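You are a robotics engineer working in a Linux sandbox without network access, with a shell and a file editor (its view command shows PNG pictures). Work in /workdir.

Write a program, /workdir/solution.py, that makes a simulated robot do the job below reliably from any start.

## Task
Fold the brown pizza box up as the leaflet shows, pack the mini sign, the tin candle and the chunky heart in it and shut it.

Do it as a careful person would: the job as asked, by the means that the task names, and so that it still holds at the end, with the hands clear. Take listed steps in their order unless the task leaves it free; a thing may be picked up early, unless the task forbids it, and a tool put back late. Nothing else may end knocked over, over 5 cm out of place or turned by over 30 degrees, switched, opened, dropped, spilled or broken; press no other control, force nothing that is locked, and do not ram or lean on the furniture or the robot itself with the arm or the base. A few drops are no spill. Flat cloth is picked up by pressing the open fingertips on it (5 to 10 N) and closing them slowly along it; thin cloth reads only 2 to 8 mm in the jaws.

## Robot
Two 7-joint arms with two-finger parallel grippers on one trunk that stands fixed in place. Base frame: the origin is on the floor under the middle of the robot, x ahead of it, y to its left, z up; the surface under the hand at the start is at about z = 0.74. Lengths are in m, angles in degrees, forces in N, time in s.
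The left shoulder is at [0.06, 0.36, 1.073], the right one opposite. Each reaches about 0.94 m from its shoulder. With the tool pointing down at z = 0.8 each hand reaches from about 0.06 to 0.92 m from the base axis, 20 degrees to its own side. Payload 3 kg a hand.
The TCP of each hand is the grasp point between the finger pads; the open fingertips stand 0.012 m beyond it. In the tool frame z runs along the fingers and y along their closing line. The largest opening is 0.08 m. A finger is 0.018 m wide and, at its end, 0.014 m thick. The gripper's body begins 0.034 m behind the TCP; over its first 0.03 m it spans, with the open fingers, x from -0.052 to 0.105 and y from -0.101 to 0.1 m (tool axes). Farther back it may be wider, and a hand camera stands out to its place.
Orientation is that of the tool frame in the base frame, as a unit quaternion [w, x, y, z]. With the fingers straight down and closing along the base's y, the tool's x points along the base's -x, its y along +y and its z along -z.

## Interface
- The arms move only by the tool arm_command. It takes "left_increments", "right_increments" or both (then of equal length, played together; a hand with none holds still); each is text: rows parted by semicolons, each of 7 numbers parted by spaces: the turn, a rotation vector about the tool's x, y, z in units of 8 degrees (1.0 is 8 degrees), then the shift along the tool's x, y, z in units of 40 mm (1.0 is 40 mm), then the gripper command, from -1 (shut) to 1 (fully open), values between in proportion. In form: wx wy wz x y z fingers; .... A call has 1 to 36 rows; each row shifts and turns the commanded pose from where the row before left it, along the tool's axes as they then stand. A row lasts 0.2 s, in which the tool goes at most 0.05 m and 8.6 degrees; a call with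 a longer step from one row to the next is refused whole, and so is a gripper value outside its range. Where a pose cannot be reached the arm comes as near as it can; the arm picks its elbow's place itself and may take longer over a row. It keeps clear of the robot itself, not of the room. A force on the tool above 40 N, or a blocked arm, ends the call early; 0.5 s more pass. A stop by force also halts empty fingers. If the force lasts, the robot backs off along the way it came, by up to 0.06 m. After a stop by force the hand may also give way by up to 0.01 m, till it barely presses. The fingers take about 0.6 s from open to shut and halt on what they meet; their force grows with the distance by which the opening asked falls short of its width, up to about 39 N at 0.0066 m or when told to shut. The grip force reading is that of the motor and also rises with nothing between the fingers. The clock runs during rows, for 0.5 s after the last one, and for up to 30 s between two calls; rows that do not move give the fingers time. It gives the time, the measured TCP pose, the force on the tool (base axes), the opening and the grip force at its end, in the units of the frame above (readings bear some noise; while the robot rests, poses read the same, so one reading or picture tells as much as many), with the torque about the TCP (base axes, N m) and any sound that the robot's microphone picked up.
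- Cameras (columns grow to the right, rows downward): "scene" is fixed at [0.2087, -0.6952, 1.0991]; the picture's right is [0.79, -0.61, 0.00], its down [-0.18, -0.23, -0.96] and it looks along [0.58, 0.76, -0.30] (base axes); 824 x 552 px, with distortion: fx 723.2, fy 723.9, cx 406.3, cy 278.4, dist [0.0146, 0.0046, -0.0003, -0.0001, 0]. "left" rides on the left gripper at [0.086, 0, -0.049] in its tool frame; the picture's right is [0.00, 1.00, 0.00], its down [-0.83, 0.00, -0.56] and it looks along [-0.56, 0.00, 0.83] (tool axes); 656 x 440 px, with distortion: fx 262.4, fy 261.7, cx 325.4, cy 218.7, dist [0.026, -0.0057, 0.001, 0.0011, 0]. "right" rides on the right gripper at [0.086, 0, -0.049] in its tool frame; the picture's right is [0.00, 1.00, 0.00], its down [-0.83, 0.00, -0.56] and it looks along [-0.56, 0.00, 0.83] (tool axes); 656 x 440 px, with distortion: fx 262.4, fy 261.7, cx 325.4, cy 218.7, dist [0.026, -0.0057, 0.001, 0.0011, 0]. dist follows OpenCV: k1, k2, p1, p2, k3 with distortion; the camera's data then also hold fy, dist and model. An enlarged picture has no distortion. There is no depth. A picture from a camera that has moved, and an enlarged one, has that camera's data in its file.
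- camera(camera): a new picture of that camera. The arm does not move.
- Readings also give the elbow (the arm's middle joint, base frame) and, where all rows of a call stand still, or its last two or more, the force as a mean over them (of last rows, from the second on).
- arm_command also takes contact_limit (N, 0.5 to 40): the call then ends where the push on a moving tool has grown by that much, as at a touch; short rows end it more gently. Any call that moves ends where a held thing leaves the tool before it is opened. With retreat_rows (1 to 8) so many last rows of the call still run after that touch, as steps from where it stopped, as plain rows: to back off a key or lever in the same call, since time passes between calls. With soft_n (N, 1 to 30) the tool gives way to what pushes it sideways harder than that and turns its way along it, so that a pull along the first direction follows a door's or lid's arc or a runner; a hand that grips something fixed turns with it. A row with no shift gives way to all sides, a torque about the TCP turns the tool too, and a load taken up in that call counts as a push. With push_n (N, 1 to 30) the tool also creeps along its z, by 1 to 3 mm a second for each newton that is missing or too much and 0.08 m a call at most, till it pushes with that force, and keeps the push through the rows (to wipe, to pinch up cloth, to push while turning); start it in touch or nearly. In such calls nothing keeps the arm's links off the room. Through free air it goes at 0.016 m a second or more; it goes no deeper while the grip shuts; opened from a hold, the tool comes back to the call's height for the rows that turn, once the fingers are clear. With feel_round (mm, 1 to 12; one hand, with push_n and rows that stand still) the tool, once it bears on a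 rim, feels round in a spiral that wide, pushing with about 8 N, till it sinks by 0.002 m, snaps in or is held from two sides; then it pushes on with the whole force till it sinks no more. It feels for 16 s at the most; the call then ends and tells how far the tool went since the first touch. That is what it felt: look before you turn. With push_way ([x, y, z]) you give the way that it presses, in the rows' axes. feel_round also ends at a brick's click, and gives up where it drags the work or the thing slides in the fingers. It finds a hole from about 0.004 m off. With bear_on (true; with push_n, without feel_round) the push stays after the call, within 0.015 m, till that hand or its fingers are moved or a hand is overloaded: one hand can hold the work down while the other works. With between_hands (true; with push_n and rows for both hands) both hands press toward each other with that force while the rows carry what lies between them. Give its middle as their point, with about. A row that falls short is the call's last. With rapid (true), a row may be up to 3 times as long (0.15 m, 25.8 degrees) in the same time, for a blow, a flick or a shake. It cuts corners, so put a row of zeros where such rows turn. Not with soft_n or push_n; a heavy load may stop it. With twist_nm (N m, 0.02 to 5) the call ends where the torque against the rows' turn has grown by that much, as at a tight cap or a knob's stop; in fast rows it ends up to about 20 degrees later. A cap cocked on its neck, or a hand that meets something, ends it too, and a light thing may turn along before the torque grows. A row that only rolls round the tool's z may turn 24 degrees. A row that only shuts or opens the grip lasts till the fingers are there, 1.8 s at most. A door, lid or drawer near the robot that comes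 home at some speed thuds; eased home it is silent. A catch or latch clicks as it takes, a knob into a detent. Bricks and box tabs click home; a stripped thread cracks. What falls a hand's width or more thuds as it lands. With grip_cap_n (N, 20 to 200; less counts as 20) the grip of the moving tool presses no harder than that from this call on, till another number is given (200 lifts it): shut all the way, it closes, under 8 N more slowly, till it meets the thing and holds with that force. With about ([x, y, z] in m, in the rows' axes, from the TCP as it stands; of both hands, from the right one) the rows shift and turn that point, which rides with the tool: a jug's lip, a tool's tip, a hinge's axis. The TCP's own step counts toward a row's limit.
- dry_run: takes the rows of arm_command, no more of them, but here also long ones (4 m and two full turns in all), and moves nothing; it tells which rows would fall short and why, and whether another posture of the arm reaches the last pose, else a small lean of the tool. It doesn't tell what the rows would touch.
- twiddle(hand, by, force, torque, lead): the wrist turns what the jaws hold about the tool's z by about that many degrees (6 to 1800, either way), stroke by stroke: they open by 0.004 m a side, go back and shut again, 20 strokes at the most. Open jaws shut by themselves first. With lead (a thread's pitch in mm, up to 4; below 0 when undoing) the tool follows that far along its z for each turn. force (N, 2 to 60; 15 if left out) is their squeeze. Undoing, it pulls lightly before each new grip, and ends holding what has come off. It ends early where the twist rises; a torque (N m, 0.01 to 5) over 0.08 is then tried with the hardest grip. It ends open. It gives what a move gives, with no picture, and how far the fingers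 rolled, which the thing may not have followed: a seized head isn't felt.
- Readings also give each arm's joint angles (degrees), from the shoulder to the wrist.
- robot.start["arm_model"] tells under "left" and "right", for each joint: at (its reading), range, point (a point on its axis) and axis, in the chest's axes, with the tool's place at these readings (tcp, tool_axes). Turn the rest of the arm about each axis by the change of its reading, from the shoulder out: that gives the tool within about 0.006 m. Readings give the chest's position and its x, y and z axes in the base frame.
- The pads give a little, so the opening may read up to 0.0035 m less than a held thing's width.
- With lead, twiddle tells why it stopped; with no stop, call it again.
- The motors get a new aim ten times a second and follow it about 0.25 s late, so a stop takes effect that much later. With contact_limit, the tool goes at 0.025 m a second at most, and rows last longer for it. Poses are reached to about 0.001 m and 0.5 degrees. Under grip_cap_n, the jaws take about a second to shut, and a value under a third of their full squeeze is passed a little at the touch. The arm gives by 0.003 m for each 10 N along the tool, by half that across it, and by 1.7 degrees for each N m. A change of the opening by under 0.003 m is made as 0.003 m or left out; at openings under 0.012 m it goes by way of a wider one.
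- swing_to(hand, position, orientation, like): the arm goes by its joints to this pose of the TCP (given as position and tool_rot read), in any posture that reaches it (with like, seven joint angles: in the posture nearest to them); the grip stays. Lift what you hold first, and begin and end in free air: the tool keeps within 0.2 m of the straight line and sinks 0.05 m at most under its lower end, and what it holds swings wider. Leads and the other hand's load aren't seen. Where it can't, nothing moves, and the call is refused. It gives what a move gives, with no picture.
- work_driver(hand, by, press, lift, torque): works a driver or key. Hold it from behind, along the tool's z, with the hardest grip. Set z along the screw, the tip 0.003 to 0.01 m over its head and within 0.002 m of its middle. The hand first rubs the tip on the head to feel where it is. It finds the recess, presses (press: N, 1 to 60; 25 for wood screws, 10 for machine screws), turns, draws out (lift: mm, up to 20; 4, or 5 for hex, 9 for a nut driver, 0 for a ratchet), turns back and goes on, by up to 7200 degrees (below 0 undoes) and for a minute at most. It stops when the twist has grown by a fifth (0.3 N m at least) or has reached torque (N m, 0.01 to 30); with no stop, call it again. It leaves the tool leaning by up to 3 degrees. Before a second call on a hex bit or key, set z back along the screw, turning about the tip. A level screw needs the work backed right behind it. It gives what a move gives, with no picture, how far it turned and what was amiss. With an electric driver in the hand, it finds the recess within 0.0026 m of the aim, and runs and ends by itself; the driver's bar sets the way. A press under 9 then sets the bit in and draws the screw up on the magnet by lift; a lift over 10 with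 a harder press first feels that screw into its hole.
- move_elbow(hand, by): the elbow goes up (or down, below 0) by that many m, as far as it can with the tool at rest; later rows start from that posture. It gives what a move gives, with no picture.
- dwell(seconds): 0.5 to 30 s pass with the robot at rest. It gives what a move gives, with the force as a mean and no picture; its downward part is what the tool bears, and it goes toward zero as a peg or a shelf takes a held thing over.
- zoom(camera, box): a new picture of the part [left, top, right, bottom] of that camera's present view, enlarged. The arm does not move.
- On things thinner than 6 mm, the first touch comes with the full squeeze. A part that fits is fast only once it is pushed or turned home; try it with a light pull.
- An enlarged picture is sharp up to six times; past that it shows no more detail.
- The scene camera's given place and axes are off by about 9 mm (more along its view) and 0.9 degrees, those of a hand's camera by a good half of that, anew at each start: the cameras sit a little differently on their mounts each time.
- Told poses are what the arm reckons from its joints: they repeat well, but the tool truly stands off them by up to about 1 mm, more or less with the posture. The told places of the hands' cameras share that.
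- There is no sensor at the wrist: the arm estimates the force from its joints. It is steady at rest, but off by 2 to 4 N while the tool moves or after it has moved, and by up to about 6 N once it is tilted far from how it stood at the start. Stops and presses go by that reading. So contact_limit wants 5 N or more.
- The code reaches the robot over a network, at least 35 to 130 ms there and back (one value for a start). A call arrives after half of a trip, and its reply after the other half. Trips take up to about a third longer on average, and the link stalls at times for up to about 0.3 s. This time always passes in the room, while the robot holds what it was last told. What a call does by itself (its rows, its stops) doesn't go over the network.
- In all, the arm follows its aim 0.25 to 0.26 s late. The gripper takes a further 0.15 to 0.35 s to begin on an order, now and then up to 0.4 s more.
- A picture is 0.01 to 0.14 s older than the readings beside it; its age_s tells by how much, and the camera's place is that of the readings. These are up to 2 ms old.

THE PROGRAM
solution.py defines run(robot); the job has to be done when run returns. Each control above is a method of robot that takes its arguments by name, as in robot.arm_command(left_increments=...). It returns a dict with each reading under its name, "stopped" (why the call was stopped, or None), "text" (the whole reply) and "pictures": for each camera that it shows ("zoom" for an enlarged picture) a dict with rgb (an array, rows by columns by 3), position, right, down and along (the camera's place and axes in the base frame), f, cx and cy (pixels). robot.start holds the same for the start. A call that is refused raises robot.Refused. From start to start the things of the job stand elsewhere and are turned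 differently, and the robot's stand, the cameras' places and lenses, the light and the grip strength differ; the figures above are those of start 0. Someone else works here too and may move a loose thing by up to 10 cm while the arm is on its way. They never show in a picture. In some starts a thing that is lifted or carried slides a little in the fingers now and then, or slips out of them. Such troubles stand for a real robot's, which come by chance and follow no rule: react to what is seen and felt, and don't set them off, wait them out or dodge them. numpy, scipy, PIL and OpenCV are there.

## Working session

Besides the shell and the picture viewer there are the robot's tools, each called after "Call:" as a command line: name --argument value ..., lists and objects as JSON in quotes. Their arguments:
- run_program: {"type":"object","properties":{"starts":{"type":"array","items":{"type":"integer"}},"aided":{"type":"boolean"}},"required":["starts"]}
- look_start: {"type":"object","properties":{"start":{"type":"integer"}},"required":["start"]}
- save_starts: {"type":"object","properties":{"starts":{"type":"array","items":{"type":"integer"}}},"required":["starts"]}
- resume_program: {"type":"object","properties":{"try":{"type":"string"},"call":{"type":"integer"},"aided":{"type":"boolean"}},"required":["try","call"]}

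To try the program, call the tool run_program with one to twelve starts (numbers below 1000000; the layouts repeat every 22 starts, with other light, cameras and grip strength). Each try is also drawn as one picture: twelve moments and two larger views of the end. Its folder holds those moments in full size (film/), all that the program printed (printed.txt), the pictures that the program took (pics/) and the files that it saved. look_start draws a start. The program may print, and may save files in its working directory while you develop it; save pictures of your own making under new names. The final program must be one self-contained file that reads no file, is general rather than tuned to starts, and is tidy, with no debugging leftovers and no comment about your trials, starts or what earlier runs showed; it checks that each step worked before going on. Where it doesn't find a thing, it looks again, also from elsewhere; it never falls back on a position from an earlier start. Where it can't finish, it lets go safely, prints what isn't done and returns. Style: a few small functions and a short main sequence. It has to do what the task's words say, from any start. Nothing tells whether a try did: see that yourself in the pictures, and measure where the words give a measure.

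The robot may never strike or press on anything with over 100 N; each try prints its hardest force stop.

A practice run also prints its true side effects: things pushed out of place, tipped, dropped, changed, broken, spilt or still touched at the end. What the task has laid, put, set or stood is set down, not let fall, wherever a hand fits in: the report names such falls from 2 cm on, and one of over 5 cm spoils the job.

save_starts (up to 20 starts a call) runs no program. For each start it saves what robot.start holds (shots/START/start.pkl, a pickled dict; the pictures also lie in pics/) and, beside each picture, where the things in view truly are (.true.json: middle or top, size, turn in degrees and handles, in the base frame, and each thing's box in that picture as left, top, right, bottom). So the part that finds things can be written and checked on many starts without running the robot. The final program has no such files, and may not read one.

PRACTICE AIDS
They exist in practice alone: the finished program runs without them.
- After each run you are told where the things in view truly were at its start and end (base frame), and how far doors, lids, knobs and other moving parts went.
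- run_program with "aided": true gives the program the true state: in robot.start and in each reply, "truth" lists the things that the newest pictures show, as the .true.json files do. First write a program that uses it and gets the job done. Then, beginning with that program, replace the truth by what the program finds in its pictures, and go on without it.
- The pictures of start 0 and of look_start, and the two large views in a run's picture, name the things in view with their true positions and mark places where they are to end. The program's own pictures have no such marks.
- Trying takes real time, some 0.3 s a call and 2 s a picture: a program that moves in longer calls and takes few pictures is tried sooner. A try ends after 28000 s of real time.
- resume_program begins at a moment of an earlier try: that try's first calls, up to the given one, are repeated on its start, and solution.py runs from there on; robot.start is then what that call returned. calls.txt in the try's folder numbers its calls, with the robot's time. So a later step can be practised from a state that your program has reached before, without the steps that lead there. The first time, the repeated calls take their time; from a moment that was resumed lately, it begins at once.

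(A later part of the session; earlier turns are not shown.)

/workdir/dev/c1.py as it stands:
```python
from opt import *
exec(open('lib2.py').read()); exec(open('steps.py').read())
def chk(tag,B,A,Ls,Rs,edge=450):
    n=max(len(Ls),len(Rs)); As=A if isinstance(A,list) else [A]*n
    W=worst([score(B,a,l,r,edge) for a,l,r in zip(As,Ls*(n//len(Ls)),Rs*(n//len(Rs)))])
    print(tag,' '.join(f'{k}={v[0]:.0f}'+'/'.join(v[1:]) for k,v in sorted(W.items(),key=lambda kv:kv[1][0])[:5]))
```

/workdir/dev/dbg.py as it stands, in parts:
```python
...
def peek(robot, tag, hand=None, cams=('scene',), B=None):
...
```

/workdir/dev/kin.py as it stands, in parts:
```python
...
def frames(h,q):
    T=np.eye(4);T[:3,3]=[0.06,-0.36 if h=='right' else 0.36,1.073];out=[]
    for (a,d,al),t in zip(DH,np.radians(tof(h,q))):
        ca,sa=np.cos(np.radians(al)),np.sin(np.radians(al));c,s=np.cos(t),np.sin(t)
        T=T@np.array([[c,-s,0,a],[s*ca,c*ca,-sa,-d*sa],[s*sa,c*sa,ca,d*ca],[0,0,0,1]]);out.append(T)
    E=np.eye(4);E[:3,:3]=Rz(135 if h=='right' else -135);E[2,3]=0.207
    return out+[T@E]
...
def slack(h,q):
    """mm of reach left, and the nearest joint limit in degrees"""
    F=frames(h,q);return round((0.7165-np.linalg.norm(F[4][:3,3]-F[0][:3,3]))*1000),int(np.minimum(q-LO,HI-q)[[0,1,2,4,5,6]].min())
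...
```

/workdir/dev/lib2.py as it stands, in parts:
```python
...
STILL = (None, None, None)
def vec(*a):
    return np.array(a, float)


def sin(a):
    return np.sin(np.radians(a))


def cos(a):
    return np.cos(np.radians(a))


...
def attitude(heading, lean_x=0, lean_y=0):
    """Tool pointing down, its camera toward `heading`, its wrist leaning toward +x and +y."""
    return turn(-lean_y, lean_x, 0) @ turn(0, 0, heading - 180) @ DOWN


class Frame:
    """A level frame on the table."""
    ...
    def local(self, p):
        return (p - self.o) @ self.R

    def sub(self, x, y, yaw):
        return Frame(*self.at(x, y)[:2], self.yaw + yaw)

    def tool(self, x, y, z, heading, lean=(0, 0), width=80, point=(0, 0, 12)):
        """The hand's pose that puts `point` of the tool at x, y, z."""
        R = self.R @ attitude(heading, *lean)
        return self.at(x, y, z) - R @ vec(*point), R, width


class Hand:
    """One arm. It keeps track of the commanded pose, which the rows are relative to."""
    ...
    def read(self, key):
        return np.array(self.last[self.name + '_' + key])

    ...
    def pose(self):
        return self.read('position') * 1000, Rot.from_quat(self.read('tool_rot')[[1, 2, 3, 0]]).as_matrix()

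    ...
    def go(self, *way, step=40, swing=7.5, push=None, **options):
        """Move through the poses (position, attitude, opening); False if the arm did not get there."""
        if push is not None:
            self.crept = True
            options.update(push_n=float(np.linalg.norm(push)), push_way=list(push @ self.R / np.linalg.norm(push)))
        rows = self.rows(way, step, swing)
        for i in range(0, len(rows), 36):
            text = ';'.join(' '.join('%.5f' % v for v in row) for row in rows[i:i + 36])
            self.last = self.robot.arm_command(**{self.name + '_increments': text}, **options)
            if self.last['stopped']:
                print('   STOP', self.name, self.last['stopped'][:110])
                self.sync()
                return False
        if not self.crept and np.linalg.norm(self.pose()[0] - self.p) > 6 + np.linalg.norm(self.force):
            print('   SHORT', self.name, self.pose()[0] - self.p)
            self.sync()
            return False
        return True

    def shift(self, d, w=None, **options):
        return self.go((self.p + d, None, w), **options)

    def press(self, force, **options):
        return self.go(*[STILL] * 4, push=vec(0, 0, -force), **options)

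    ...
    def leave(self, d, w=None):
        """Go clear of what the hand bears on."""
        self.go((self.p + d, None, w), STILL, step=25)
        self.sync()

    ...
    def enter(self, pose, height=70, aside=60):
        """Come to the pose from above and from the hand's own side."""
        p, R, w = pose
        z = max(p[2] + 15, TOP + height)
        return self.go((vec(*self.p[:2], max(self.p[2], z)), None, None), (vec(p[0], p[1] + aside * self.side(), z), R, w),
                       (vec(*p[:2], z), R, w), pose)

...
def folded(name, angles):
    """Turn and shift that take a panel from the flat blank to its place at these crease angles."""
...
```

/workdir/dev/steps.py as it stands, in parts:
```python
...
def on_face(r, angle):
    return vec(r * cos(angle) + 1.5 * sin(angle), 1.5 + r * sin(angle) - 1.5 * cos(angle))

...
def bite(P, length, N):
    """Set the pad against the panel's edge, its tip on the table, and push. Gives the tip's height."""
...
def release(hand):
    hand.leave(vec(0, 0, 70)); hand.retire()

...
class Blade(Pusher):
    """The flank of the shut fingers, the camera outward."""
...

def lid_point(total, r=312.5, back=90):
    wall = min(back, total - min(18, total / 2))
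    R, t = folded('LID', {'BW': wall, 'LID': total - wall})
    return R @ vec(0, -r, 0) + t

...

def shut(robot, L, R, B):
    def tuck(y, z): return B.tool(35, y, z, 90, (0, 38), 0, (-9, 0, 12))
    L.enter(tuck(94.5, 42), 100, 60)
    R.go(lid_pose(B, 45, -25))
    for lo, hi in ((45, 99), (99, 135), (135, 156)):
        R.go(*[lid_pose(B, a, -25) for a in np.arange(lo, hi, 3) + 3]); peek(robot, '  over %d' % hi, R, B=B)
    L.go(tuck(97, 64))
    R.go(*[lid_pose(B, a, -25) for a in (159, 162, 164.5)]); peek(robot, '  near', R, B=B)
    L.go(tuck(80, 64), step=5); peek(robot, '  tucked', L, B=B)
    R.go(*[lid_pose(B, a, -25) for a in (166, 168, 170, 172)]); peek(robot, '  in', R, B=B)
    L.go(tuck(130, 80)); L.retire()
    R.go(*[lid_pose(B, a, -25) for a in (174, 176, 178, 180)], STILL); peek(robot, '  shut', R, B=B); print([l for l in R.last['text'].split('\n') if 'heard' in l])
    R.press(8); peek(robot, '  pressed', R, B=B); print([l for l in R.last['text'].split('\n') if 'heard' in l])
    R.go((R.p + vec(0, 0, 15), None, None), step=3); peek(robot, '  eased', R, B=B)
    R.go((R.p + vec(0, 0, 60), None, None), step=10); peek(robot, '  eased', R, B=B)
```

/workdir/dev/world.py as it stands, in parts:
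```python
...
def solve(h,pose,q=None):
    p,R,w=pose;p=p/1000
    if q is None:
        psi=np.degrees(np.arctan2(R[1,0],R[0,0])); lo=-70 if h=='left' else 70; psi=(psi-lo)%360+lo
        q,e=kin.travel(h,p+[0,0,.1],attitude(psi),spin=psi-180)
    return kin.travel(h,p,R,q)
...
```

```bash
cd /workdir; head -20 runs/067_start6/printed.txt
```

```text
begin | fS=89 nS=89 nFE=90 fBE=90 nBE=89 FW=89 WT=91 IW=88 nW=91 | 544.6 102.4 -3.5  
   STOP left stopped in row 12 (left hand): the force on the tool changed by as much as was asked; the commanded pose now l
  met [   0.1 -177.9    6.7] [ 0.8 -1.1  0.5]
  hold [   0.2 -178.1    6. ] [-3.7  2.8 28.2]
   STOP right stopped in row 14 (right hand): the force on the tool changed by as much as was asked; the commanded pose now 
  met [44.  24.   0.7] [0.3 0.9 0.7]
  touch 0.7 [43.6 25.2  0.9] [-1.1 -0.1 -1.3]
  bite [38.4 26.7  0.5] [15.6 -0.   0. ]
  lifted pad [32.3 26.5 22.3] F [16.2 -0.2  5.7] | fW=91 FLAP=33 | 544.1 103.8 -3.3  
   STOP right stopped in row 14 (right hand): the force on the tool changed by as much as was asked; the commanded pose now 
  met [43.7 24.9  0.2] [-0.3  1.4  1.6]
  touch 0.2 [43.7 24.9  0.2] [-1.8 -0.4  1.8]
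  bite [36.6 26.2  1.1] [15.6 -1.6  1.3]
  45 pad [19.2 26.4 26.7] F [ 4.1 -1.5  1. ] | FLAP=56 | 543.7 104.3 -3.0  
  top pad [-34.2  25.6  11.1] F [ 3.8 -2.9  9.5] | FLAP=172 | 543.7 104.3 -3.0  
flap | fFE=90 | 543.4 104.6 -2.9  
   STOP right stopped in row 14 (right hand): the force on the tool changed by as much as was asked; the commanded pose now 
  met [226.5   0.2   0.5] [0.8 2.2 0.2]
  touch 0.5 [226.5   0.3   0.5] [-2.1  0.7  0.2]
  bite [220.5   1.1   0.6] [7.9 0.2 1.1]
```

```bash
cd /workdir; python - <<'E'
s=open('dev/steps.py').read()
i=s.index('def lid_point'); j=s.index('def shut(')
s=s[:i]+'''def lid_point(wall, kink, r=312.5):
    R, t = folded('LID', {'BW': wall, 'LID': kink})
    return R @ vec(0, -r, 0) + t

def lid_pose(B, wall, kink, x=0, lap=26, lean=20):
    p = lid_point(wall, kink, 313) - lap * vec(0, -sin(lean), cos(lean)) if wall + kink < 90 - lean else lid_point(wall, kink, 313 - lap)
    return B.tool(x, *p[1:], 270, (0, -lean), 0, (-9, 0, 12))

def raise_back(robot, L, R, B):
    L.enter(B.tool(0, 88, 25, 180, width=36), 90, 0); L.go((None, None, 0), STILL, STILL, STILL, STILL); L.press(10, bear_on=True)
    P = Blade(R, B.sub(0, -91.5, -90), 0)
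    R.enter(P.pose(226.5, 5)); bite(P, 222.5, 8)
    p = R.p - B.R @ lid_point(0, 0)
    R.go(*[(p + B.R @ lid_point(0, a), None, None) for a in np.arange(3, 22, 3)]); peek(robot, '  first', R, B=B)
    R.go(*[(p + B.R @ lid_point(0, a), None, None) for a in np.arange(24, 43, 3)]); peek(robot, '  first', R, B=B)
    R.go(*[(p + B.R @ lid_point(0, a), None, None) for a in (36, 30, 24, 18)]); R.leave(B.R @ vec(0, -25, 0)); peek(robot, '  rest', R, B=B)
    p, A, w = lid_pose(B, 0, 12)
    R.go((p + B.R @ vec(0, -15, 0), A, w), (p, A, w), step=10); peek(robot, '  under', R, B=B)
    for lo, hi in ((0, 9), (9, 21), (21, 39), (39, 60), (60, 90)):
        R.go(*[lid_pose(B, a, np.interp(a, (0, 9), (15, 28))) for a in np.arange(lo, hi, 3) + 3]); peek(robot, '  up %d' % hi, R, B=B)
    R.go(*[lid_pose(B, a, 20) for a in np.arange(84, 20, -6)]); R.leave(B.R @ vec(0, -25, 0))
    L.go((None, None, 36), STILL, STILL); release(L)

'''+s[j:]
open('dev/steps.py','w').write(s)
s=open('dev/lib2.py').read()
s=s.replace("print('   STOP', self.name, self.last['stopped'][:110])","if 'contact_limit' not in options: print('   STOP', self.name, self.last['stopped'][:110])")
open('dev/lib2.py','w').write(s)
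E
grep camera runs/067_start6/calls.txt | tail -22 | head -8
sh dev/mk <<'E'
def run(robot):
    L,R=Hand(robot,'left'),Hand(robot,'right')
    B,A=peek(robot,'begin')
    raise_back(robot,L,R,B)
    B,A=peek(robot,'back')
E
```

```text
208 300.7 s camera
209 300.8 s camera
219 319.3 s camera
226 329.8 s camera
228 333.6 s camera
234 341.2 s camera
244 360.0 s camera
246 361.4 s camera
```

Call:
resume_program --try "067_start6" --call 234 --aided true

```text
start 6: the program ran to its end; ended at 387 s after 34 calls; force stops 0; side effects: shipper flap is still touched; picture: runs/068_start6/film.png
truly, at the start (base frame, m): brown pizza box middle [0.574, 0.095, 0.741], turned -177.0 degrees; mini sign middle [0.618, -0.327, 0.751], turned -92.0 degrees; brown pizza box inside top [0.574, 0.094, 0.743], turned -177.0 degrees; tin candle middle [0.844, -0.317, 0.756], turned -105.0 degrees; chunky heart middle [0.659, 0.348, 0.75], turned 83.0 degrees; brown pizza box front wall middle [0.567, 0.211, 0.741], turned to -0.0 degrees (shut 90.0, open 0.0); brown pizza box wall top middle [0.566, 0.238, 0.741], turned to -0.0 degrees (shut 90.0, open 0.0); brown pizza box inner wall middle [0.564, 0.265, 0.741], turned to 0.0 degrees (shut 90.0, open 0.0); brown pizza box left front ear middle [0.678, 0.219, 0.741], turned to -0.0 degrees (shut 90.0, open 0.0); brown pizza box left side middle [0.684, 0.102, 0.741], turned to 0.0 degrees (shut 90.0, open 0.0); brown pizza box right front ear middle [0.457, 0.206, 0.741], turned to -0.0 degrees (shut 90.0, open 0.0); brown pizza box right lid wing middle [0.486, -0.139, 0.741], turned to 0.0 degrees (shut 90.0, open 0.0); brown pizza box right side middle [0.463, 0.089, 0.741], turned to -0.0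 degrees (shut 90.0, open 0.0); brown pizza box lid flap middle [0.593, -0.236, 0.741], turned to 0.0 degrees (shut 90.0, open 0.0); brown pizza box lid middle [0.587, -0.131, 0.741], turned to 0.0 degrees (shut 90.0, open 0.0); brown pizza box back wall middle [0.58, -0.02, 0.741], turned to -0.0 degrees (shut 90.0, open 0.0)
truly, at the end (base frame, m): brown pizza box middle [0.545, 0.104, 0.742], turned 177.0 degrees; mini sign middle [0.618, -0.327, 0.751], turned -92.0 degrees; brown pizza box inside top [0.545, 0.102, 0.743], turned 177.0 degrees; tin candle middle [0.844, -0.317, 0.756], turned -105.0 degrees; chunky heart middle [0.659, 0.348, 0.75], turned 83.0 degrees; brown pizza box lid flap middle [0.532, -0.193, 0.83], turned to 74.4 degrees (shut 90.0, open 0.0); brown pizza box lid middle [0.535, -0.116, 0.777], turned to 20.4 degrees (shut 90.0, open 0.0); brown pizza box right lid wing middle [0.454, -0.108, 0.796], turned to 91.0 degrees (shut 90.0, open 0.0); brown pizza box left lid wing middle [0.617, -0.115, 0.796], turned to 90.8 degrees (shut 90.0, open 0.0); brown pizza box wall top middle [0.549, 0.192, 0.79], turned to 89.8 degrees (shut 90.0, open 0.0); brown pizza box inner wall middle [0.549, 0.188, 0.766], turned to 89.4 degrees (shut 90.0, open 0.0); brown pizza box right front ear middle [0.492, 0.194, 0.766], turned to 89.6 degrees (shut 90.0, open 0.0); brown pizza box left front ear middle [0.607, 0.189, 0.766], turned to 89.6 degrees (shut 90.0, open 0.0); brown pizza box back wall middle [0.54, -0.012, 0.743], turned to 2.5 degrees (shut 90.0, open 0.0); brown pizza box right back ear middle [0.481, 0.018, 0.766], turned to 88.8 degrees (shut 90.0, open 0.0); brown pizza box left back ear middle [0.601, 0.013, 0.766], turned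 to 90.2 degrees (shut 90.0, open 0.0)
truly, parts that move: brown pizza box front wall turns from 90 (shut) to 0 (open) degrees: -0 at the start, -0 to 90 on the way, 89.4 at the end; brown pizza box wall top turns from 90 (shut) to 0 (open) degrees: -0 at the start, -0 to 90.9 on the way, 89.8 at the end; brown pizza box inner wall turns from 90 (shut) to 0 (open) degrees: 0 at the start, 0 to 89.8 on the way, 89.4 at the end; brown pizza box left front ear turns from 90 (shut) to 0 (open) degrees: -0 at the start, -0 to 89.6 on the way, 89.6 at the end; brown pizza box left side turns from 90 (shut) to 0 (open) degrees: 0 at the start, 0 to 89.3 on the way, 89.3 at the end; brown pizza box right front ear turns from 90 (shut) to 0 (open) degrees: -0 at the start, -0 to 89.9 on the way, 89.6 at the end; brown pizza box right lid wing turns from 90 (shut) to 0 (open) degrees: 0 at the start, 0 to 91.1 on the way, 91 at the end; brown pizza box right side turns from 90 (shut) to 0 (open) degrees: -0 at the start, -0 to 89.3 on the way, 89.3 at the end
begin | fS=89 nS=89 fFE=90 nFE=90 fBE=90 nBE=89 FW=89 WT=91 IW=88 | 543.4 104.6 -2.9  
  met [227.1   0.1   0.3] [ 0.2  0.6 -0.8]
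  touch 0.3 [227.    0.1   0.3] [-0.7  0.4 -0.8]
  bite [221.8   1.5   0.7] [ 8.  -0.7  0.5]
  first | IW=90 LID=14 fW=91 nW=91 FLAP=94 | 544.7 105.3 -3.0  | tip [   0.9 -311.5   62.2] F [ 1.3 -8.2  2. ] w 0.0
  first | BW=1 LID=40 FLAP=92 | 544.7 105.3 -3.0  | tip [   0.9 -276.9  117.1] F [-1.  -2.5  0.5] w 0.0
  rest | LID=13 | 544.6 104.4 -2.9  | tip [   1.  -335.2   53.9] F [ 0.6  1.  -0.2] w 0.0
  under | LID=11 | 544.6 104.4 -2.9  | tip [   0.4 -311.4    9. ] F [-1.9 -5.4  1.6] w 0.0
  up 9 | BW=6 LID=31 | 544.6 104.8 -2.7  | tip [  -0.8 -278.4   84.6] F [-1.1  0.3 -0.3] w 0.0
  up 21 | BW=12 LID=38 | 544.7 104.6 -3.0  | tip [  -0.3 -250.7  121.2] F [-0.5  0.7 -0.4] w 0.0
  up 39 | BW=21 LID=49 | 544.8 104.1 -2.5 1 | tip [  -0.1 -197.2  163.2] F [-0.4  0.6 -0.3] w 0.0
  up 60 | LID=75 | 545.3 103.9 -2.7  | tip [  -0.2 -130.4  187.4] F [-0.2  0.8 -1.1] w 0.0
  up 90 | BW=2 LID=27 | 545.2 103.8 -2.6  | tip [ -0.5 -32.3 177.2] F [-0.5  2.3 -0.2] w 0.0
back | WT=90 LID=20 FLAP=74 | 545.2 103.6 -2.4
```

```bash
cd /workdir/dev; cat kin.py; cat c3.py | head -30; cat layouts.py | head -40
```

```text
"""Offline arm model (own approximation of a Panda pair) for reach and clearance studies."""
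import numpy as np, mujoco
from scipy.spatial.transform import Rotation as Rot
from lib0 import Rx,Ry,Rz,DOWN,box_at
DH=[(0,0,0),(0,0,-90),(0,0.316,90),(0.0825,0,90),(-0.0825,0.384,-90),(0,0,90),(0.088,0,90)]
LO=np.array([-164,-99,-164,6,-164,-33,-209.]);HI=np.array([164,99,164,174,164,179,119.])
def tof(h,q):
    s=1 if h=='right' else -1
    return np.array([s*q[0],q[1],s*q[2],-q[3],s*q[4],180-q[5],s*(q[6]+45)])
def frames(h,q):
    T=np.eye(4);T[:3,3]=[0.06,-0.36 if h=='right' else 0.36,1.073];out=[]
    for (a,d,al),t in zip(DH,np.radians(tof(h,q))):
        ca,sa=np.cos(np.radians(al)),np.sin(np.radians(al));c,s=np.cos(t),np.sin(t)
        T=T@np.array([[c,-s,0,a],[s*ca,c*ca,-sa,-d*sa],[s*sa,c*sa,ca,d*ca],[0,0,0,1]]);out.append(T)
    E=np.eye(4);E[:3,:3]=Rz(135 if h=='right' else -135);E[2,3]=0.207
    return out+[T@E]
def jac(h,F):
    s=1 if h=='right' else -1; sg=[s,1,s,-1,s,-1,s]; p=F[7][:3,3]
    return np.array([np.r_[np.cross(F[i][:3,2],p-F[i][:3,3]),F[i][:3,2]]*sg[i] for i in range(7)]).T
Q0={'left':np.array([13.8,-5.4,5,137,0.7,48.4,18.4]),'right':np.array([4.6,2.9,5.1,118.1,-0.3,59,9.8])}
def ik(h,p,R,q,n=40):
    q=q.copy()
    for _ in range(n):
        F=frames(h,q);e=np.r_[p-F[7][:3,3],0.3*Rot.from_matrix(R@F[7][:3,:3].T).as_rotvec()]
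        if np.linalg.norm(e)<2e-4: break
        J=jac(h,F);J[3:]*=0.3
        d=np.degrees(J.T@np.linalg.solve(J@J.T+2e-4*np.eye(6),e)); d*=min(1,8/np.abs(d).max())
        q=np.clip(q+d,LO,HI)
    return q,np.linalg.norm(e)
def travel(h,p,R,q=None,spin=None):
    """follow a straight path from q; spin = total turn about vertical (deg) to fix the way round"""
    q=Q0[h] if q is None else q
    T=frames(h,q)[7];p0,R0=T[:3,3],T[:3,:3]
    if spin is not None:
        for a in np.linspace(0,spin,8)[1:]: q,_=ik(h,p0,Rz(a)@R0,q,8)
        R0=Rz(spin)@R0
    rv=Rot.from_matrix(R@R0.T).as_rotvec();n=int(max(np.linalg.norm(p-p0)/0.04,np.linalg.norm(rv)/0.15))+1
    for t in np.linspace(0,1,n+1)[1:]: q,e=ik(h,p0+(p-p0)*t,Rot.from_rotvec(rv*t).as_matrix()@R0,q,40 if t==1 else 5)
    return q,e
# (frame, type, size, pos, axis) ; frame 7 = tool
PARTS=[(3,'capsule',[.06,.04],[0,0,0],'z'),(4,'capsule',[.058,.05],[0,0,-.26],'z'),(4,'capsule',[.04,.07],[0,.075,-.12],'z'),(4,'cylinder',[.05,.045],[0,.085,0],'y'),
 (5,'cylinder',[.048,.05],[0,0,.006],'z'),(5,'cylinder',[.045,.066],[.088,.015,0],'y'),(5,'box',[.044,.04,.04],[.044,0,0],'z'),
 (6,'cylinder',[.044,.028],[0,0,.08],'z'),
 (7,'box',[.03,.1,.033],[0,0,-.067],'z'),(7,'box',[.012,.02,.02],[-.04,0,-.064],'z'),(7,'box',[.016,.016,.016],[.092,0,-.058],'z'),(7,'box',[.03,.006,.006],[.06,0,-.085],'z')]
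NAMES=['elbow','fore1','fore2','wrist5','wrist6a','wrist6b','wrist6c','link7','body','block','cam','stalk','f+','f-']
def build():
    x='<mujoco><worldbody>';A=''
    for h in 'lr':
        for i,(f,t,s,p,a) in enumerate(PARTS+[(7,'box',[.009,.007,.023],0,0)]*2):
            if t=='box':
                A+=f'<mesh name="m{h}{i}" vertex="{" ".join(str(v*sg) for a_ in (1,-1) for b_ in (1,-1) for c_ in (1,-1) for v,sg in zip(s,(a_,b_,c_)))}"/>'
                x+=f'<body mocap="true"><geom type="mesh" mesh="m{h}{i}"/></body>'
            else: x+=f'<body mocap="true"><geom name="{h}{i}" type="{t}" size="{" ".join(map(str,s))}"/></body>'
    m=mujoco.MjModel.from_xml_string(x+'</worldbody><asset>'+A+'</asset></mujoco>');return m,mujoco.MjData(m)
M,D=build();N=len(PARTS)+2
def place(k,h,q,w):
    F=frames(h,q)
    for i,(f,t,s,p,a) in enumerate(PARTS+[(7,0,0,[0,sg*(w/2+.007),-.011],'z') for sg in (1,-1)]):
        T=F[f];p=[p[0],-p[1],p[2]] if h=='left' and f==4 else [p[0],p[1],-p[2]] if h=='left' and f==5 else p;R=T[:3,:3]@(Rx(90) if a=='y' else np.eye(3));D.mocap_pos[k*N+i]=T[:3,3]+T[:3,:3]@np.array(p)
        qq=Rot.from_matrix(R).as_quat();D.mocap_quat[k*N+i]=qq[[3,0,1,2]]
def gap(ql,qr,wl=0,wr=0):
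    place(0,'left',ql,wl);place(1,'right',qr,wr);mujoco.mj_kinematics(M,D);best=(1,)
    for i in range(N):
        for j in range(N):
            if np.linalg.norm(D.geom_xpos[i]-D.geom_xpos[N+j])-M.geom_rbound[i]-M.geom_rbound[N+j]>best[0]: continue
            d=mujoco.mj_geomDistance(M,D,i,N+j,0.3,None)
            if d==0: continue
            if d<best[0]: best=(d,NAMES[i],NAMES[j])
    return (round(best[0]*1000),)+best[1:]
def slack(h,q):
    """mm of reach left, and the nearest joint limit in degrees"""
    F=frames(h,q);return round((0.7165-np.linalg.norm(F[4][:3,3]-F[0][:3,3]))*1000),int(np.minimum(q-LO,HI-q)[[0,1,2,4,5,6]].min())
if __name__=='__main__':
    np.set_printoptions(precision=4,suppress=True)
    for h in Q0: print(frames(h,Q0[h])[7])
    print(frames('right',np.array([12.9, 50.8, 17.8, 96.0, 0.9, 29.9, -73.6]))[7])
    B=box_at(.613,.017,6.3)
    from lib0 import pad
    l=pad(B,-129,20,15,Ry(-2.5)@Rx(-15)@Rz(-90)@DOWN,80,-1); r=B.tip(30,-25,5.7,Rx(15)@Rz(90)@DOWN)
    ql,e=travel('left',*l[:2]);qr,e2=travel('right',*r[:2]);print(ql,e,qr,e2,gap(ql,qr,.08,.08),slack('left',ql),slack('right',qr))
from c1 import *
class FH:
    def __init__(s): pass
A0={'fS':89,'nS':89,'fFE':90,'nFE':90,'FW':90,'WT':90,'IW':90}
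def pusher_way(B,crease,v,heading,lean,length,top,lean0=3,lean_top=22,width_top=45,w0=80,lap0=4):
    P=Pusher(None,crease,v,heading,lean); out=[]
    for a in (0,30,60,90,120,150,top):
        l, width = np.interp(a, (40, 135), (lean0, lean_top)), np.interp(a, (45, 100), (w0, width_top))
        lap = np.interp(a, (35, 70), (lap0, 8))
        u, z = on_face(length, a) - lap * vec(sin(l), cos(l)) if a < 90 - l else on_face(length - lap, a)
        out.append(P.pose(u, max(z,1) if lean0<10 else z, l, width))
    return out,(0,30,60,90,120,150,top)
if __name__=='__main__':
 for edge in (450,560):
  B=Frame(edge+100,100,0)
  for ear in ('fBE','nBE'):
      w=ear_way(B,A0,ear,270,(0,-15))
      chk((edge,ear),B,[{**A0,ear:a} for a in (0,*np.linspace(0,150,17))],[B.tool(0,86,52,90)],w,edge)
  A={**A0,'fBE':76,'nBE':76}
  w,a=pusher_way(B,B.sub(82,0,0),-271,270,18,40.3,172)
  chk((edge,'fW'),B,[{**A,'fW':x} for x in a],[holder(B,-20,-203,141,22,60)],w,edge)
  w,a=pusher_way(B,B.sub(-82,0,180),270,90,10,40.3,172,20,lap0=12)
  chk((edge,'nW'),B,[{**A,'fW':85,'nW':x} for x in a],[holder(B,18,-167,88,22,65)],w,edge)
  for h in ((0,-185,90,20,80),(0,-185,90,10,80),(0,-178,90,22,80)):
    w,a=pusher_way(B,B.sub(0,-312.5,-90),0,270,0,39.2,172,7,22,30,30)
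    chk((edge,'flap',h),B,[{**A,'fW':85,'nW':85,'FLAP':x} for x in a],[holder(B,*h)],w,edge)
import json,glob,numpy as np,sys
sys.path.insert(0,'dev')
from lib0 import *
def things(k):
    T={}
    for f in glob.glob(f'shots/{k}/pics/*.true.json'):
        for t in json.load(open(f))['things']: T[t['name']]=t
    return T
if __name__=='__main__':
  for k in range(22):
    T=things(k); B=Box(list(T.values()))
    rel=lambda n: (np.round(B.R.T@(np.array(T[n]['centre'])-B.o)*1000)[:2].astype(int).tolist() if n in T else None)
    L=T.get('box leaflet')
    print(k,np.round(B.o[:2],3),round(B.yaw,1),'leaf',(L['centre'][:2],L['yaw']+90) if L else None,rel('box leaflet'),'heart',rel('chunky heart'),'sign',rel('mini sign'),'candle',rel('tin candle'))
```

```bash
cd /workdir/dev; cat > c5.py <<'E'
from world import *
np.set_printoptions(precision=0,suppress=True,linewidth=150)
A={'fS':89,'nS':89,'fFE':90,'nFE':90,'FW':90,'WT':90,'IW':90,'fBE':90,'nBE':90,'fW':91,'nW':91,'FLAP':91}
for edge in (440,560):
  for yb in (100,0):
    B=Frame(edge+60,yb,0)
    for lean in (-80,-65):
      for y,z in ((-130,-12),(-102,40),(-60,130),(40,62)):
        pr=B.tool(-72,y,z,180,(lean,0),0); pl=B.tool(0,88,25,180,width=9)
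        qr,e=solve('right',pr); ql,_=solve('left',pl)
        F=kin.frames('right',qr)
        print(edge,yb,lean,y,z,qr,'%.1f'%(e*1000),kin.slack('right',qr),kin.gap(ql,qr),F[3][:3,3]*1000,F[4][:3,3]*1000)
E
python c5.py
```

```text
440 100 -80 -130 -12 [  16.   58.   38.  138. -140.  107.  119.] 228.4 (304, 0) (124, 'body', 'block') [ 338. -229. 1185.] [227. -57. 849.]
440 100 -80 -102 40 [  18.   49.   41.  139. -133.  102.  119.] 216.5 (310, 0) (90, 'body', 'f+') [ 310. -223. 1233.] [227. -32. 900.]
440 100 -80 -60 130 [  22.   33.   43.  138. -121.   91.  119.] 188.8 (308, 0) (29, 'wrist5', 'block') [ 244. -225. 1306.] [226.   3. 987.]
440 100 -80 40 62 [  69.   43.    1.  115. -105.   74.  119.] 206.0 (197, 0) (7, 'cam', 'body') [ 156. -100. 1246.] [227. 108. 921.]
440 100 -65 -130 -12 [  25.   43.   29.  138. -129.   78.  119.] 240.6 (308, 0) (113, 'body', 'block') [ 286. -212. 1256.] [266. -53. 898.]
440 100 -65 -102 40 [  27.   34.   30.  139. -122.   72.  119.] 217.6 (309, 0) (91, 'body', 'block') [ 252. -216. 1295.] [265. -31. 948.]
440 100 -65 -60 130 [  30.   21.   31.  138. -110.   64.  119.] 165.8 (304, 0) (18, 'wrist5', 'block') [ 194. -234. 1343.] [ 262.   -3. 1032.]
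440 100 -65 40 62 [ 72.  38.  -6. 116. -97.  54. 119.] 171.9 (204, 0) (-1, 'cam', 'body') [ 148. -117. 1273.] [262.  99. 965.]
440 0 -80 -130 -12 [ -25.   73.   42.  154. -164.  115.  119.] 178.8 (392, 0) (170, 'body', 'block') [ 374. -443. 1108.] [ 222. -196.  844.]
440 0 -80 -102 40 [ -27.   72.   51.  156. -164.  116.  119.] 131.7 (404, 0) (108, 'body', 'body') [ 371. -447. 1120.] [ 222. -170.  884.]
440 0 -80 -60 130 [ -30.   73.   67.  158. -164.  119.  119.] 44.0 (415, 0) (41, 'wrist5', 'body') [ 367. -452. 1133.] [ 221. -133.  958.]
440 0 -80 40 62 [  32.   42.   33.  133. -123.   93.  119.] 218.6 (283, 0) (7, 'cam', 'body') [ 259. -183. 1262.] [227.  11. 922.]
440 0 -65 -130 -12 [ -37.   75.   50.  155. -164.  100.  119.] 93.7 (397, 0) (123, 'body', 'body') [ 352. -503. 1105.] [ 254. -199.  876.]
440 0 -65 -102 40 [ -24.   54.   58.  155. -149.   94.  119.] 145.8 (398, 0) (79, 'cam', 'body') [ 346. -410. 1222.] [ 260. -152.  939.]
440 0 -65 -60 130 [ -13.   21.   64.  153. -122.   69.  119.] 177.9 (384, 0) (38, 'wrist5', 'block') [ 217. -320. 1356.] [ 263. -100. 1034.]
440 0 -65 40 62 [  38.   31.   23.  134. -114.   67.  119.] 201.5 (284, 0) (0, 'cam', 'body') [ 220. -194. 1304.] [264.   7. 969.]
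560 100 -80 -130 -12 [127.  99. -59. 129.  14. -12. 113.] 127.1 (262, 0) (65, 'cam', 'body') [-66. -73. 982.] [296. -55. 833.]
560 100 -80 -102 40 [  17.   47.   31.  127. -140.   86.  119.] 198.8 (251, 0) (90, 'body', 'f+') [ 316. -238. 1234.] [347. -37. 898.]
560 100 -80 -60 130 [  23.   34.   30.  126. -130.   77.  119.] 172.1 (250, 0) (22, 'wrist5', 'block') [ 264. -231. 1293.] [346.  -2. 985.]
560 100 -80 40 62 [  79.   52.  -24.  102. -102.   53.  119.] 207.0 (147, 0) (7, 'cam', 'body') [ 148.  -75. 1206.] [347. 108. 921.]
560 100 -65 -130 -12 [114.  99. -62. 130.  -5. -22. 113.] 0.2 (265, 0) (82, 'body', 'body') [ -1. -51. 985.] [ 364. -111.  852.]
560 100 -65 -102 40 [  27.   38.   18.  125. -129.   60.  119.] 194.8 (242, 0) (90, 'body', 'f+') [ 275. -221. 1276.] [384. -38. 946.]
560 100 -65 -60 130 [  31.   27.   17.  124. -118.   54.  119.] 144.1 (239, 0) (10, 'wrist5', 'block') [ 230. -228. 1318.] [ 381.   -8. 1029.]
560 100 -65 40 62 [ 91.  56. -44. 103. -83.  25. 119.] 153.3 (149, 0) (-2, 'cam', 'body') [ 111.  -64. 1200.] [381.  94. 963.]
560 0 -80 -130 -12 [107.  99. -43. 127.  60. -33.  62.] 37.8 (255, 0) (87, 'body', 'body') [ 23. -54. 964.] [ 316. -180.  734.]
560 0 -80 -102 40 [ -31.   69.   53.  142. -164.   97.  119.] 109.7 (327, 0) (99, 'body', 'body') [ 362. -465. 1140.] [ 341. -171.  881.]
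560 0 -80 -60 130 [  -9.   36.   50.  141. -144.   84.  119.] 166.3 (322, 0) (33, 'cam', 'body') [ 295. -334. 1298.] [ 346. -104.  984.]
560 0 -80 40 62 [  31.   43.   22.  122. -131.   79.  119.] 201.2 (227, 0) (7, 'cam', 'body') [ 278. -194. 1251.] [347.   6. 920.]
560 0 -65 -130 -12 [107.  98. -54. 139.  14. -33.  95.] 28.3 (309, 0) (78, 'body', 'body') [ 33. -48. 982.] [ 352. -218.  828.]
560 0 -65 -102 40 [ -19.   47.   49.  139. -150.   74.  119.] 143.9 (312, 0) (79, 'cam', 'body') [ 333. -387. 1250.] [ 381. -152.  939.]
560 0 -65 -60 130 [   5.   22.   34.  137. -130.   55.  119.] 166.4 (302, 0) (25, 'wrist5', 'block') [ 236. -298. 1341.] [ 382. -103. 1032.]
560 0 -65 40 62 [  39.   36.    9.  120. -121.   55.  119.] 182.3 (220, 0) (-5, 'wrist5', 'wrist6a') [ 246. -190. 1281.] [383.   1. 967.]
```

```bash
cd /workdir
sh dev/mk <<'E'
def dry(hand, *way):
    p,R,w=hand.p,hand.R,hand.w
    rows=hand.rows(way,90,14); hand.p,hand.R,hand.w=p,R,w
    r=hand.robot.dry_run(**{hand.name+'_increments':';'.join(' '.join('%.5f'%v for v in row) for row in rows)})
    return len(rows),r['text']
def run(robot):
    L,R=Hand(robot,'left'),Hand(robot,'right')
    L.go((vec(600,400,1000),attitude(180),80))
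    R.go((vec(500,-200,900),attitude(180),0))
    for x in (430,550):
      for y in (-130,-30,70):
        F=Frame(x,y,0); out=[]
        for lean in (40,50,60,70):
            n,t=dry(R,F.tool(-20,0,100,180,(-20,0),0),F.tool(-20,0,-10,180,(-lean,0),0))
            out.append('%d:%s'%(lean,'short' if 'short' in t and 'no row' not in t else 'ok'))
            if x==430 and y==-30: print(n,t[:400].replace('\n',' | '))
        print(x,y,out)
E
```

```text
(no output)
```

Call:
resume_program --try "067_start6" --call 234 --aided true

```text
start 6: the program ran to its end; ended at 350 s after 26 calls; force stops 0; side effects: none; picture: runs/069_start6/film.png
truly, at the start (base frame, m): brown pizza box middle [0.574, 0.095, 0.741], turned -177.0 degrees; mini sign middle [0.618, -0.327, 0.751], turned -92.0 degrees; brown pizza box inside top [0.574, 0.094, 0.743], turned -177.0 degrees; tin candle middle [0.844, -0.317, 0.756], turned -105.0 degrees; chunky heart middle [0.659, 0.348, 0.75], turned 83.0 degrees; brown pizza box front wall middle [0.567, 0.211, 0.741], turned to -0.0 degrees (shut 90.0, open 0.0); brown pizza box wall top middle [0.566, 0.238, 0.741], turned to -0.0 degrees (shut 90.0, open 0.0); brown pizza box inner wall middle [0.564, 0.265, 0.741], turned to 0.0 degrees (shut 90.0, open 0.0); brown pizza box left front ear middle [0.678, 0.219, 0.741], turned to -0.0 degrees (shut 90.0, open 0.0); brown pizza box left side middle [0.684, 0.102, 0.741], turned to 0.0 degrees (shut 90.0, open 0.0); brown pizza box right front ear middle [0.457, 0.206, 0.741], turned to -0.0 degrees (shut 90.0, open 0.0); brown pizza box right lid wing middle [0.486, -0.139, 0.741], turned to 0.0 degrees (shut 90.0, open 0.0); brown pizza box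 right side middle [0.463, 0.089, 0.741], turned to -0.0 degrees (shut 90.0, open 0.0); brown pizza box lid flap middle [0.593, -0.236, 0.741], turned to 0.0 degrees (shut 90.0, open 0.0); brown pizza box lid middle [0.587, -0.131, 0.741], turned to 0.0 degrees (shut 90.0, open 0.0); brown pizza box back wall middle [0.58, -0.02, 0.741], turned to -0.0 degrees (shut 90.0, open 0.0)
truly, at the end (base frame, m): brown pizza box middle [0.543, 0.105, 0.742], turned 177.0 degrees; mini sign middle [0.618, -0.327, 0.751], turned -92.0 degrees; brown pizza box inside top [0.543, 0.103, 0.743], turned 177.0 degrees; tin candle middle [0.844, -0.317, 0.756], turned -105.0 degrees; chunky heart middle [0.659, 0.348, 0.75], turned 83.0 degrees; brown pizza box lid flap middle [0.527, -0.207, 0.761], turned to 91.0 degrees (shut 90.0, open 0.0); brown pizza box right lid wing middle [0.45, -0.12, 0.76], turned to 91.0 degrees (shut 90.0, open 0.0); brown pizza box lid middle [0.532, -0.121, 0.741], turned to 0.1 degrees (shut 90.0, open 0.0); brown pizza box left lid wing middle [0.613, -0.129, 0.76], turned to 90.9 degrees (shut 90.0, open 0.0); brown pizza box back wall middle [0.537, -0.011, 0.742], turned to -0.1 degrees (shut 90.0, open 0.0); brown pizza box right back ear middle [0.479, 0.019, 0.766], turned to 88.9 degrees (shut 90.0, open 0.0); brown pizza box left back ear middle [0.599, 0.014, 0.766], turned to 90.3 degrees (shut 90.0, open 0.0); brown pizza box wall top middle [0.548, 0.193, 0.789], turned to 90.8 degrees (shut 90.0, open 0.0); brown pizza box left front ear middle [0.605, 0.19, 0.766], turned to 89.6 degrees (shut 90.0, open 0.0); brown pizza box front wall middle [0.548, 0.196, 0.766], turned to 89.4 degrees (shut 90.0, open 0.0); brown pizza box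 inner wall middle [0.548, 0.189, 0.766], turned to 88.4 degrees (shut 90.0, open 0.0)
truly, parts that move: brown pizza box front wall turns from 90 (shut) to 0 (open) degrees: -0 at the start, -0 to 89.4 on the way, 89.4 at the end; brown pizza box wall top turns from 90 (shut) to 0 (open) degrees: -0 at the start, -0 to 90.8 on the way, 90.8 at the end; brown pizza box inner wall turns from 90 (shut) to 0 (open) degrees: 0 at the start, 0 to 88.4 on the way, 88.4 at the end; brown pizza box left front ear turns from 90 (shut) to 0 (open) degrees: -0 at the start, -0 to 89.6 on the way, 89.6 at the end; brown pizza box left side turns from 90 (shut) to 0 (open) degrees: 0 at the start, 0 to 89.2 on the way, 89.2 at the end; brown pizza box right front ear turns from 90 (shut) to 0 (open) degrees: -0 at the start, -0 to -0 on the way, -0 at the end; brown pizza box right lid wing turns from 90 (shut) to 0 (open) degrees: 0 at the start, 0 to 91 on the way, 91 at the end; brown pizza box right side turns from 90 (shut) to 0 (open) degrees: -0 at the start, -0 to 89.2 on the way, 89.2 at the end
430 -130 ['40:ok', '50:ok', '60:short', '70:short']
5 every row is in reach
6 every row is in reach
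6 every row is in reach
7 right hand would fall short: row 7 (row 7: the arm would meet the robot's body; short by 0.022 m and 9.0 degrees; another posture of the arm reaches the last pose)
430 -30 ['40:ok', '50:ok', '60:ok', '70:short']
430 70 ['40:ok', '50:ok', '60:ok', '70:short']
550 -130 ['40:ok', '50:ok', '60:short', '70:short']
550 -30 ['40:ok', '50:ok', '60:ok', '70:ok']
550 70 ['40:ok', '50:ok', '60:ok', '70:ok']
```

```bash
cd /workdir; python - <<'E'
s=open('dev/steps.py').read()
i=s.index('def raise_back')
s=s[:i]+'''def take_tray(L, B):
    L.enter(B.tool(0, 88, 25, 180, width=36), 90, 0); L.go((None, None, 0), STILL, STILL, STILL, STILL)

def slide_tray(L, B, T):
    p, R = T.at(*B.local(L.p)), T.R @ B.R.T @ L.R
    L.shift(vec(0, 0, 1)); L.go((p + vec(0, 0, 1), R, None), (p, R, None), STILL, step=8, swing=2)

def raise_back(robot, L, R, B, lean=56):
    L.press(10, bear_on=True)
    def at(a, x=-72):
        u, z = on_face(38, a)
        return B.tool(x, -91.5 - u, z - 13 / np.tan(np.radians(lean)), 180, (-lean, 0), 0, (-9, 14, 12))
    R.go(B.tool(-120, -200, 110, 180, (-20, 0), 0), at(-8, -110)); R.go(at(-8), step=10); peek(robot, '  under', R, B=B)
    print(R.read('joint angles'))
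    for lo, hi in ((-8, 20), (20, 48), (48, 76), (76, 92)):
        R.go(*[at(a) for a in np.arange(lo, hi, 4) + 4]); peek(robot, '  up %d' % hi, R, B=B)
    R.go(*[at(a) for a in np.arange(86, 24, -6)]); R.go(at(26, -110), B.tool(-150, -200, 110, 180, (-20, 0), 0))

def heard(hand):
    print([l for l in hand.last['text'].split('\\n') if 'heard' in l])

def shut(robot, L, R, B):
    p, A, w = lid_pose(B, 35, 0)
    R.go(B.tool(-150, -330, 130, 270, (0, -20), 0), (p + B.R @ vec(0, -25, 0), A, w), (p, A, w)); peek(robot, '  behind', R, B=B)
    def at(t): return lid_pose(B, min(t - 10, 88), t - min(t - 10, 88), lap=np.interp(t, (90, 150), (26, 40)))
    for lo, hi in ((45, 72), (72, 99), (99, 126), (126, 150)):
        R.go(*[at(a) for a in np.arange(lo, hi, 3) + 3]); peek(robot, '  over %d' % hi, R, B=B)
    L.go((None, None, 36), STILL, STILL); release(L)
    for a in (156, 162, 166, 170, 175, 180):
        R.go(at(a), STILL, step=5); peek(robot, '  over %d' % a, R, B=B); heard(R)
    R.press(8); peek(robot, '  pressed', R, B=B); heard(R)
    R.go((R.p + vec(0, 0, 15), None, None), step=3); peek(robot, '  eased', R, B=B)
    R.go((R.p + vec(0, 0, 60), None, None), step=10); peek(robot, '  eased', R, B=B)
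'''
open('dev/steps.py','w').write(s)
E
sh dev/mk <<'E'
def run(robot):
    L,R=Hand(robot,'left'),Hand(robot,'right')
    B,A=peek(robot,'begin')
    take_tray(L,B); B,A=peek(robot,'taken',L)
    slide_tray(L,B,Frame(506,110,0)); B,A=peek(robot,'slid',L)
    raise_back(robot,L,R,B)
    B,A=peek(robot,'back')
    shut(robot,L,R,B)
E
```

```text
(no output)
```

Call:
resume_program --try "067_start6" --call 234 --aided true

```text
start 6: the program ran to its end; ended at 403 s after 53 calls; force stops 2, the hardest at 54 N; side effects: none; picture: runs/070_start6/film.png
truly, at the start (base frame, m): brown pizza box middle [0.574, 0.095, 0.741], turned -177.0 degrees; mini sign middle [0.618, -0.327, 0.751], turned -92.0 degrees; brown pizza box inside top [0.574, 0.094, 0.743], turned -177.0 degrees; tin candle middle [0.844, -0.317, 0.756], turned -105.0 degrees; chunky heart middle [0.659, 0.348, 0.75], turned 83.0 degrees; brown pizza box front wall middle [0.567, 0.211, 0.741], turned to -0.0 degrees (shut 90.0, open 0.0); brown pizza box wall top middle [0.566, 0.238, 0.741], turned to -0.0 degrees (shut 90.0, open 0.0); brown pizza box inner wall middle [0.564, 0.265, 0.741], turned to 0.0 degrees (shut 90.0, open 0.0); brown pizza box left front ear middle [0.678, 0.219, 0.741], turned to -0.0 degrees (shut 90.0, open 0.0); brown pizza box left side middle [0.684, 0.102, 0.741], turned to 0.0 degrees (shut 90.0, open 0.0); brown pizza box right front ear middle [0.457, 0.206, 0.741], turned to -0.0 degrees (shut 90.0, open 0.0); brown pizza box right lid wing middle [0.486, -0.139, 0.741], turned to 0.0 degrees (shut 90.0, open 0.0); brown pizza box right side middle [0.463, 0.089, 0.741], turned to -0.0 degrees (shut 90.0, open 0.0); brown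 pizza box lid flap middle [0.593, -0.236, 0.741], turned to 0.0 degrees (shut 90.0, open 0.0); brown pizza box lid middle [0.587, -0.131, 0.741], turned to 0.0 degrees (shut 90.0, open 0.0); brown pizza box back wall middle [0.58, -0.02, 0.741], turned to -0.0 degrees (shut 90.0, open 0.0)
truly, at the end (base frame, m): brown pizza box middle [0.513, 0.113, 0.741], turned -179.0 degrees; mini sign middle [0.618, -0.327, 0.751], turned -92.0 degrees; brown pizza box inside top [0.513, 0.111, 0.743], turned -179.0 degrees; tin candle middle [0.844, -0.317, 0.756], turned -105.0 degrees; chunky heart middle [0.659, 0.348, 0.75], turned 83.0 degrees; brown pizza box wall top middle [0.512, 0.201, 0.789], turned to 90.8 degrees (shut 90.0, open 0.0); brown pizza box inner wall middle [0.512, 0.198, 0.766], turned to 88.3 degrees (shut 90.0, open 0.0); brown pizza box front wall middle [0.512, 0.205, 0.766], turned to 89.4 degrees (shut 90.0, open 0.0); brown pizza box right front ear middle [0.454, 0.2, 0.766], turned to 89.6 degrees (shut 90.0, open 0.0); brown pizza box right side middle [0.426, 0.111, 0.766], turned to 89.3 degrees (shut 90.0, open 0.0); brown pizza box left front ear middle [0.569, 0.202, 0.766], turned to 89.6 degrees (shut 90.0, open 0.0); brown pizza box left side middle [0.6, 0.114, 0.766], turned to 89.3 degrees (shut 90.0, open 0.0); brown pizza box right back ear middle [0.455, 0.023, 0.766], turned to 88.3 degrees (shut 90.0, open 0.0); brown pizza box left back ear middle [0.575, 0.026, 0.766], turned to 89.5 degrees (shut 90.0, open 0.0); brown pizza box back wall middle [0.515, -0.001, 0.75], turned to 20.7 degrees (shut 90.0, open 0.0); brown pizza box lid middle [0.517, -0.106, 0.786], turned to -2.5 degrees (shut 90.0, open 0.0)
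truly, parts that move: brown pizza box front wall turns from 90 (shut) to 0 (open) degrees: -0 at the start, -0 to 89.6 on the way, 89.4 at the end; brown pizza box wall top turns from 90 (shut) to 0 (open) degrees: -0 at the start, -0 to 91.9 on the way, 90.8 at the end; brown pizza box inner wall turns from 90 (shut) to 0 (open) degrees: 0 at the start, 0 to 89.9 on the way, 88.3 at the end; brown pizza box left front ear turns from 90 (shut) to 0 (open) degrees: -0 at the start, -0 to 89.6 on the way, 89.6 at the end; brown pizza box left side turns from 90 (shut) to 0 (open) degrees: 0 at the start, 0 to 89.4 on the way, 89.3 at the end; brown pizza box right front ear turns from 90 (shut) to 0 (open) degrees: -0 at the start, -0 to 89.6 on the way, 89.6 at the end; brown pizza box right lid wing turns from 90 (shut) to 0 (open) degrees: 0 at the start, 0 to 108.2 on the way, 91 at the end; brown pizza box right side turns from 90 (shut) to 0 (open) degrees: -0 at the start, -0 to 89.4 on the way, 89.3 at the end
begin | fS=89 nS=89 fFE=90 fBE=90 nBE=89 FW=89 WT=91 IW=88 FLAP=91 | 543.4 104.6 -2.9  
taken | IW=90 | 543.4 103.4 -2.9  | tip [-0.5 88.3 24.3] F [ 0.4 -0.7 -1.3] w 9.4
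slid |  | 506.2 110.4 0.2  | tip [-0.4 88.5 24.7] F [ 1.8 -0.  -0.3] w 9.4
   SHORT right [ 1.1 -3.4 11.2]
   SHORT right [-8.2  0.3  4.8]
  under | fW=91 nW=91 | 507.3 109.9 -0.1  | tip [ -85.4 -142.8  -16.9] F [-0.1  0.7 -0.5] w 0.0
[ -31.    91.3   59.9  144.4 -163.5  102.2  118.7]
   SHORT right [ -3.1  -1.2 -13.2]
  up 20 |  | 507.3 109.9 -0.1  | tip [ -80.3 -143.1  -16.5] F [-0.9  1.1 -0.9] w 0.0
  up 48 | BW=16 LID=-2 | 508.4 110.6 0.4 4 | tip [ -77.8 -134.4   10.4] F [-2.9 -8.4 -5.6] w 0.0
  up 76 | BW=62 | 508.6 110.6 0.3 2 | tip [ -77.6 -117.4   20.9] F [-2.7 -5.2 -2.7] w 0.0
  up 92 | BW=86 | 508.6 110.6 0.3 2 | tip [ -77.9 -106.2   22.9] F [-3.2 -4.1 -0.8] w 0.0
   SHORT right [  39.2   61.2 -112.4]
back | BW=29 | 508.4 109.6 0.4  
   SHORT right [-140.5    3.7  -11.1]
  behind |  | 507.6 109.6 0.3  | tip [-136.9 -270.    88.9] F [-1.1  2.1  1.4] w 0.0
  over 72 | BW=62 LID=5 nW=108 | 542.0 117.0 20.4  | tip [  -0.6 -168.7  182.1] F [-6.5 -3.2  3.2] w 0.0
  over 99 | BW=18 LID=-3 nW=92 | 511.4 109.4 0.3  | tip [  1.2 -80.  189.3] F [-0.5  1.3 -0.6] w 0.0
  over 126 |  | 511.4 109.4 0.3  | tip [  1.2 -20.4 158.1] F [-0.5  1.8 -0.4] w 0.0
   STOP right stopped in row 5 (right hand): the force on the tool passed its limit at 49 N (the readings are from after the
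  over 150 | WT=92 IW=89 BW=20 nW=91 | 512.6 113.4 1.0 1 | tip [  4.3  -7.3 152.6] F [-0.2  1.9  1.4] w 0.0
   STOP left stopped in row 3 (left hand): the force on the tool passed its limit at 54 N (the readings are from after the 
   SHORT right [-0.3  1.  19.3]
  over 156 | WT=91 | 513.4 112.8 1.0  | tip [ -0.2  20.7 121.6] F [-0.6  1.1  1.4] w 0.0
[]
  over 162 |  | 513.4 112.8 1.0  | tip [ 0.5 24.2 88.9] F [-1.3  0.6  0.6] w 0.0
[]
  over 166 |  | 513.4 112.8 1.0  | tip [ 0.5 26.9 79.9] F [-0.7  2.3  0.2] w 0.0
[]
  over 170 |  | 513.4 112.8 1.0  | tip [ 0.7 29.1 71.2] F [-0.2  2.6  1.3] w 0.0
[]
  over 175 |  | 513.4 112.8 1.0  | tip [ 1.  30.4 59.8] F [0.1 1.4 0.5] w 0.0
[]
  over 180 |  | 513.4 112.8 1.0  | tip [ 0.2 32.  48.2] F [-1.2  1.7  0.2] w 0.0
[]
  pressed |  | 513.4 112.8 1.0  | tip [ 0.3 31.3 34.3] F [-1.2  1.1  1.1] w 0.0
[]
  eased |  | 513.4 112.8 1.0  | tip [ 0.4 31.5 49.6] F [-0.7  2.1  0.4] w 0.0
  eased |  | 513.4 112.8 1.0  | tip [  0.1  31.2 109.8] F [-0.5  2.   0. ] w 0.0
```

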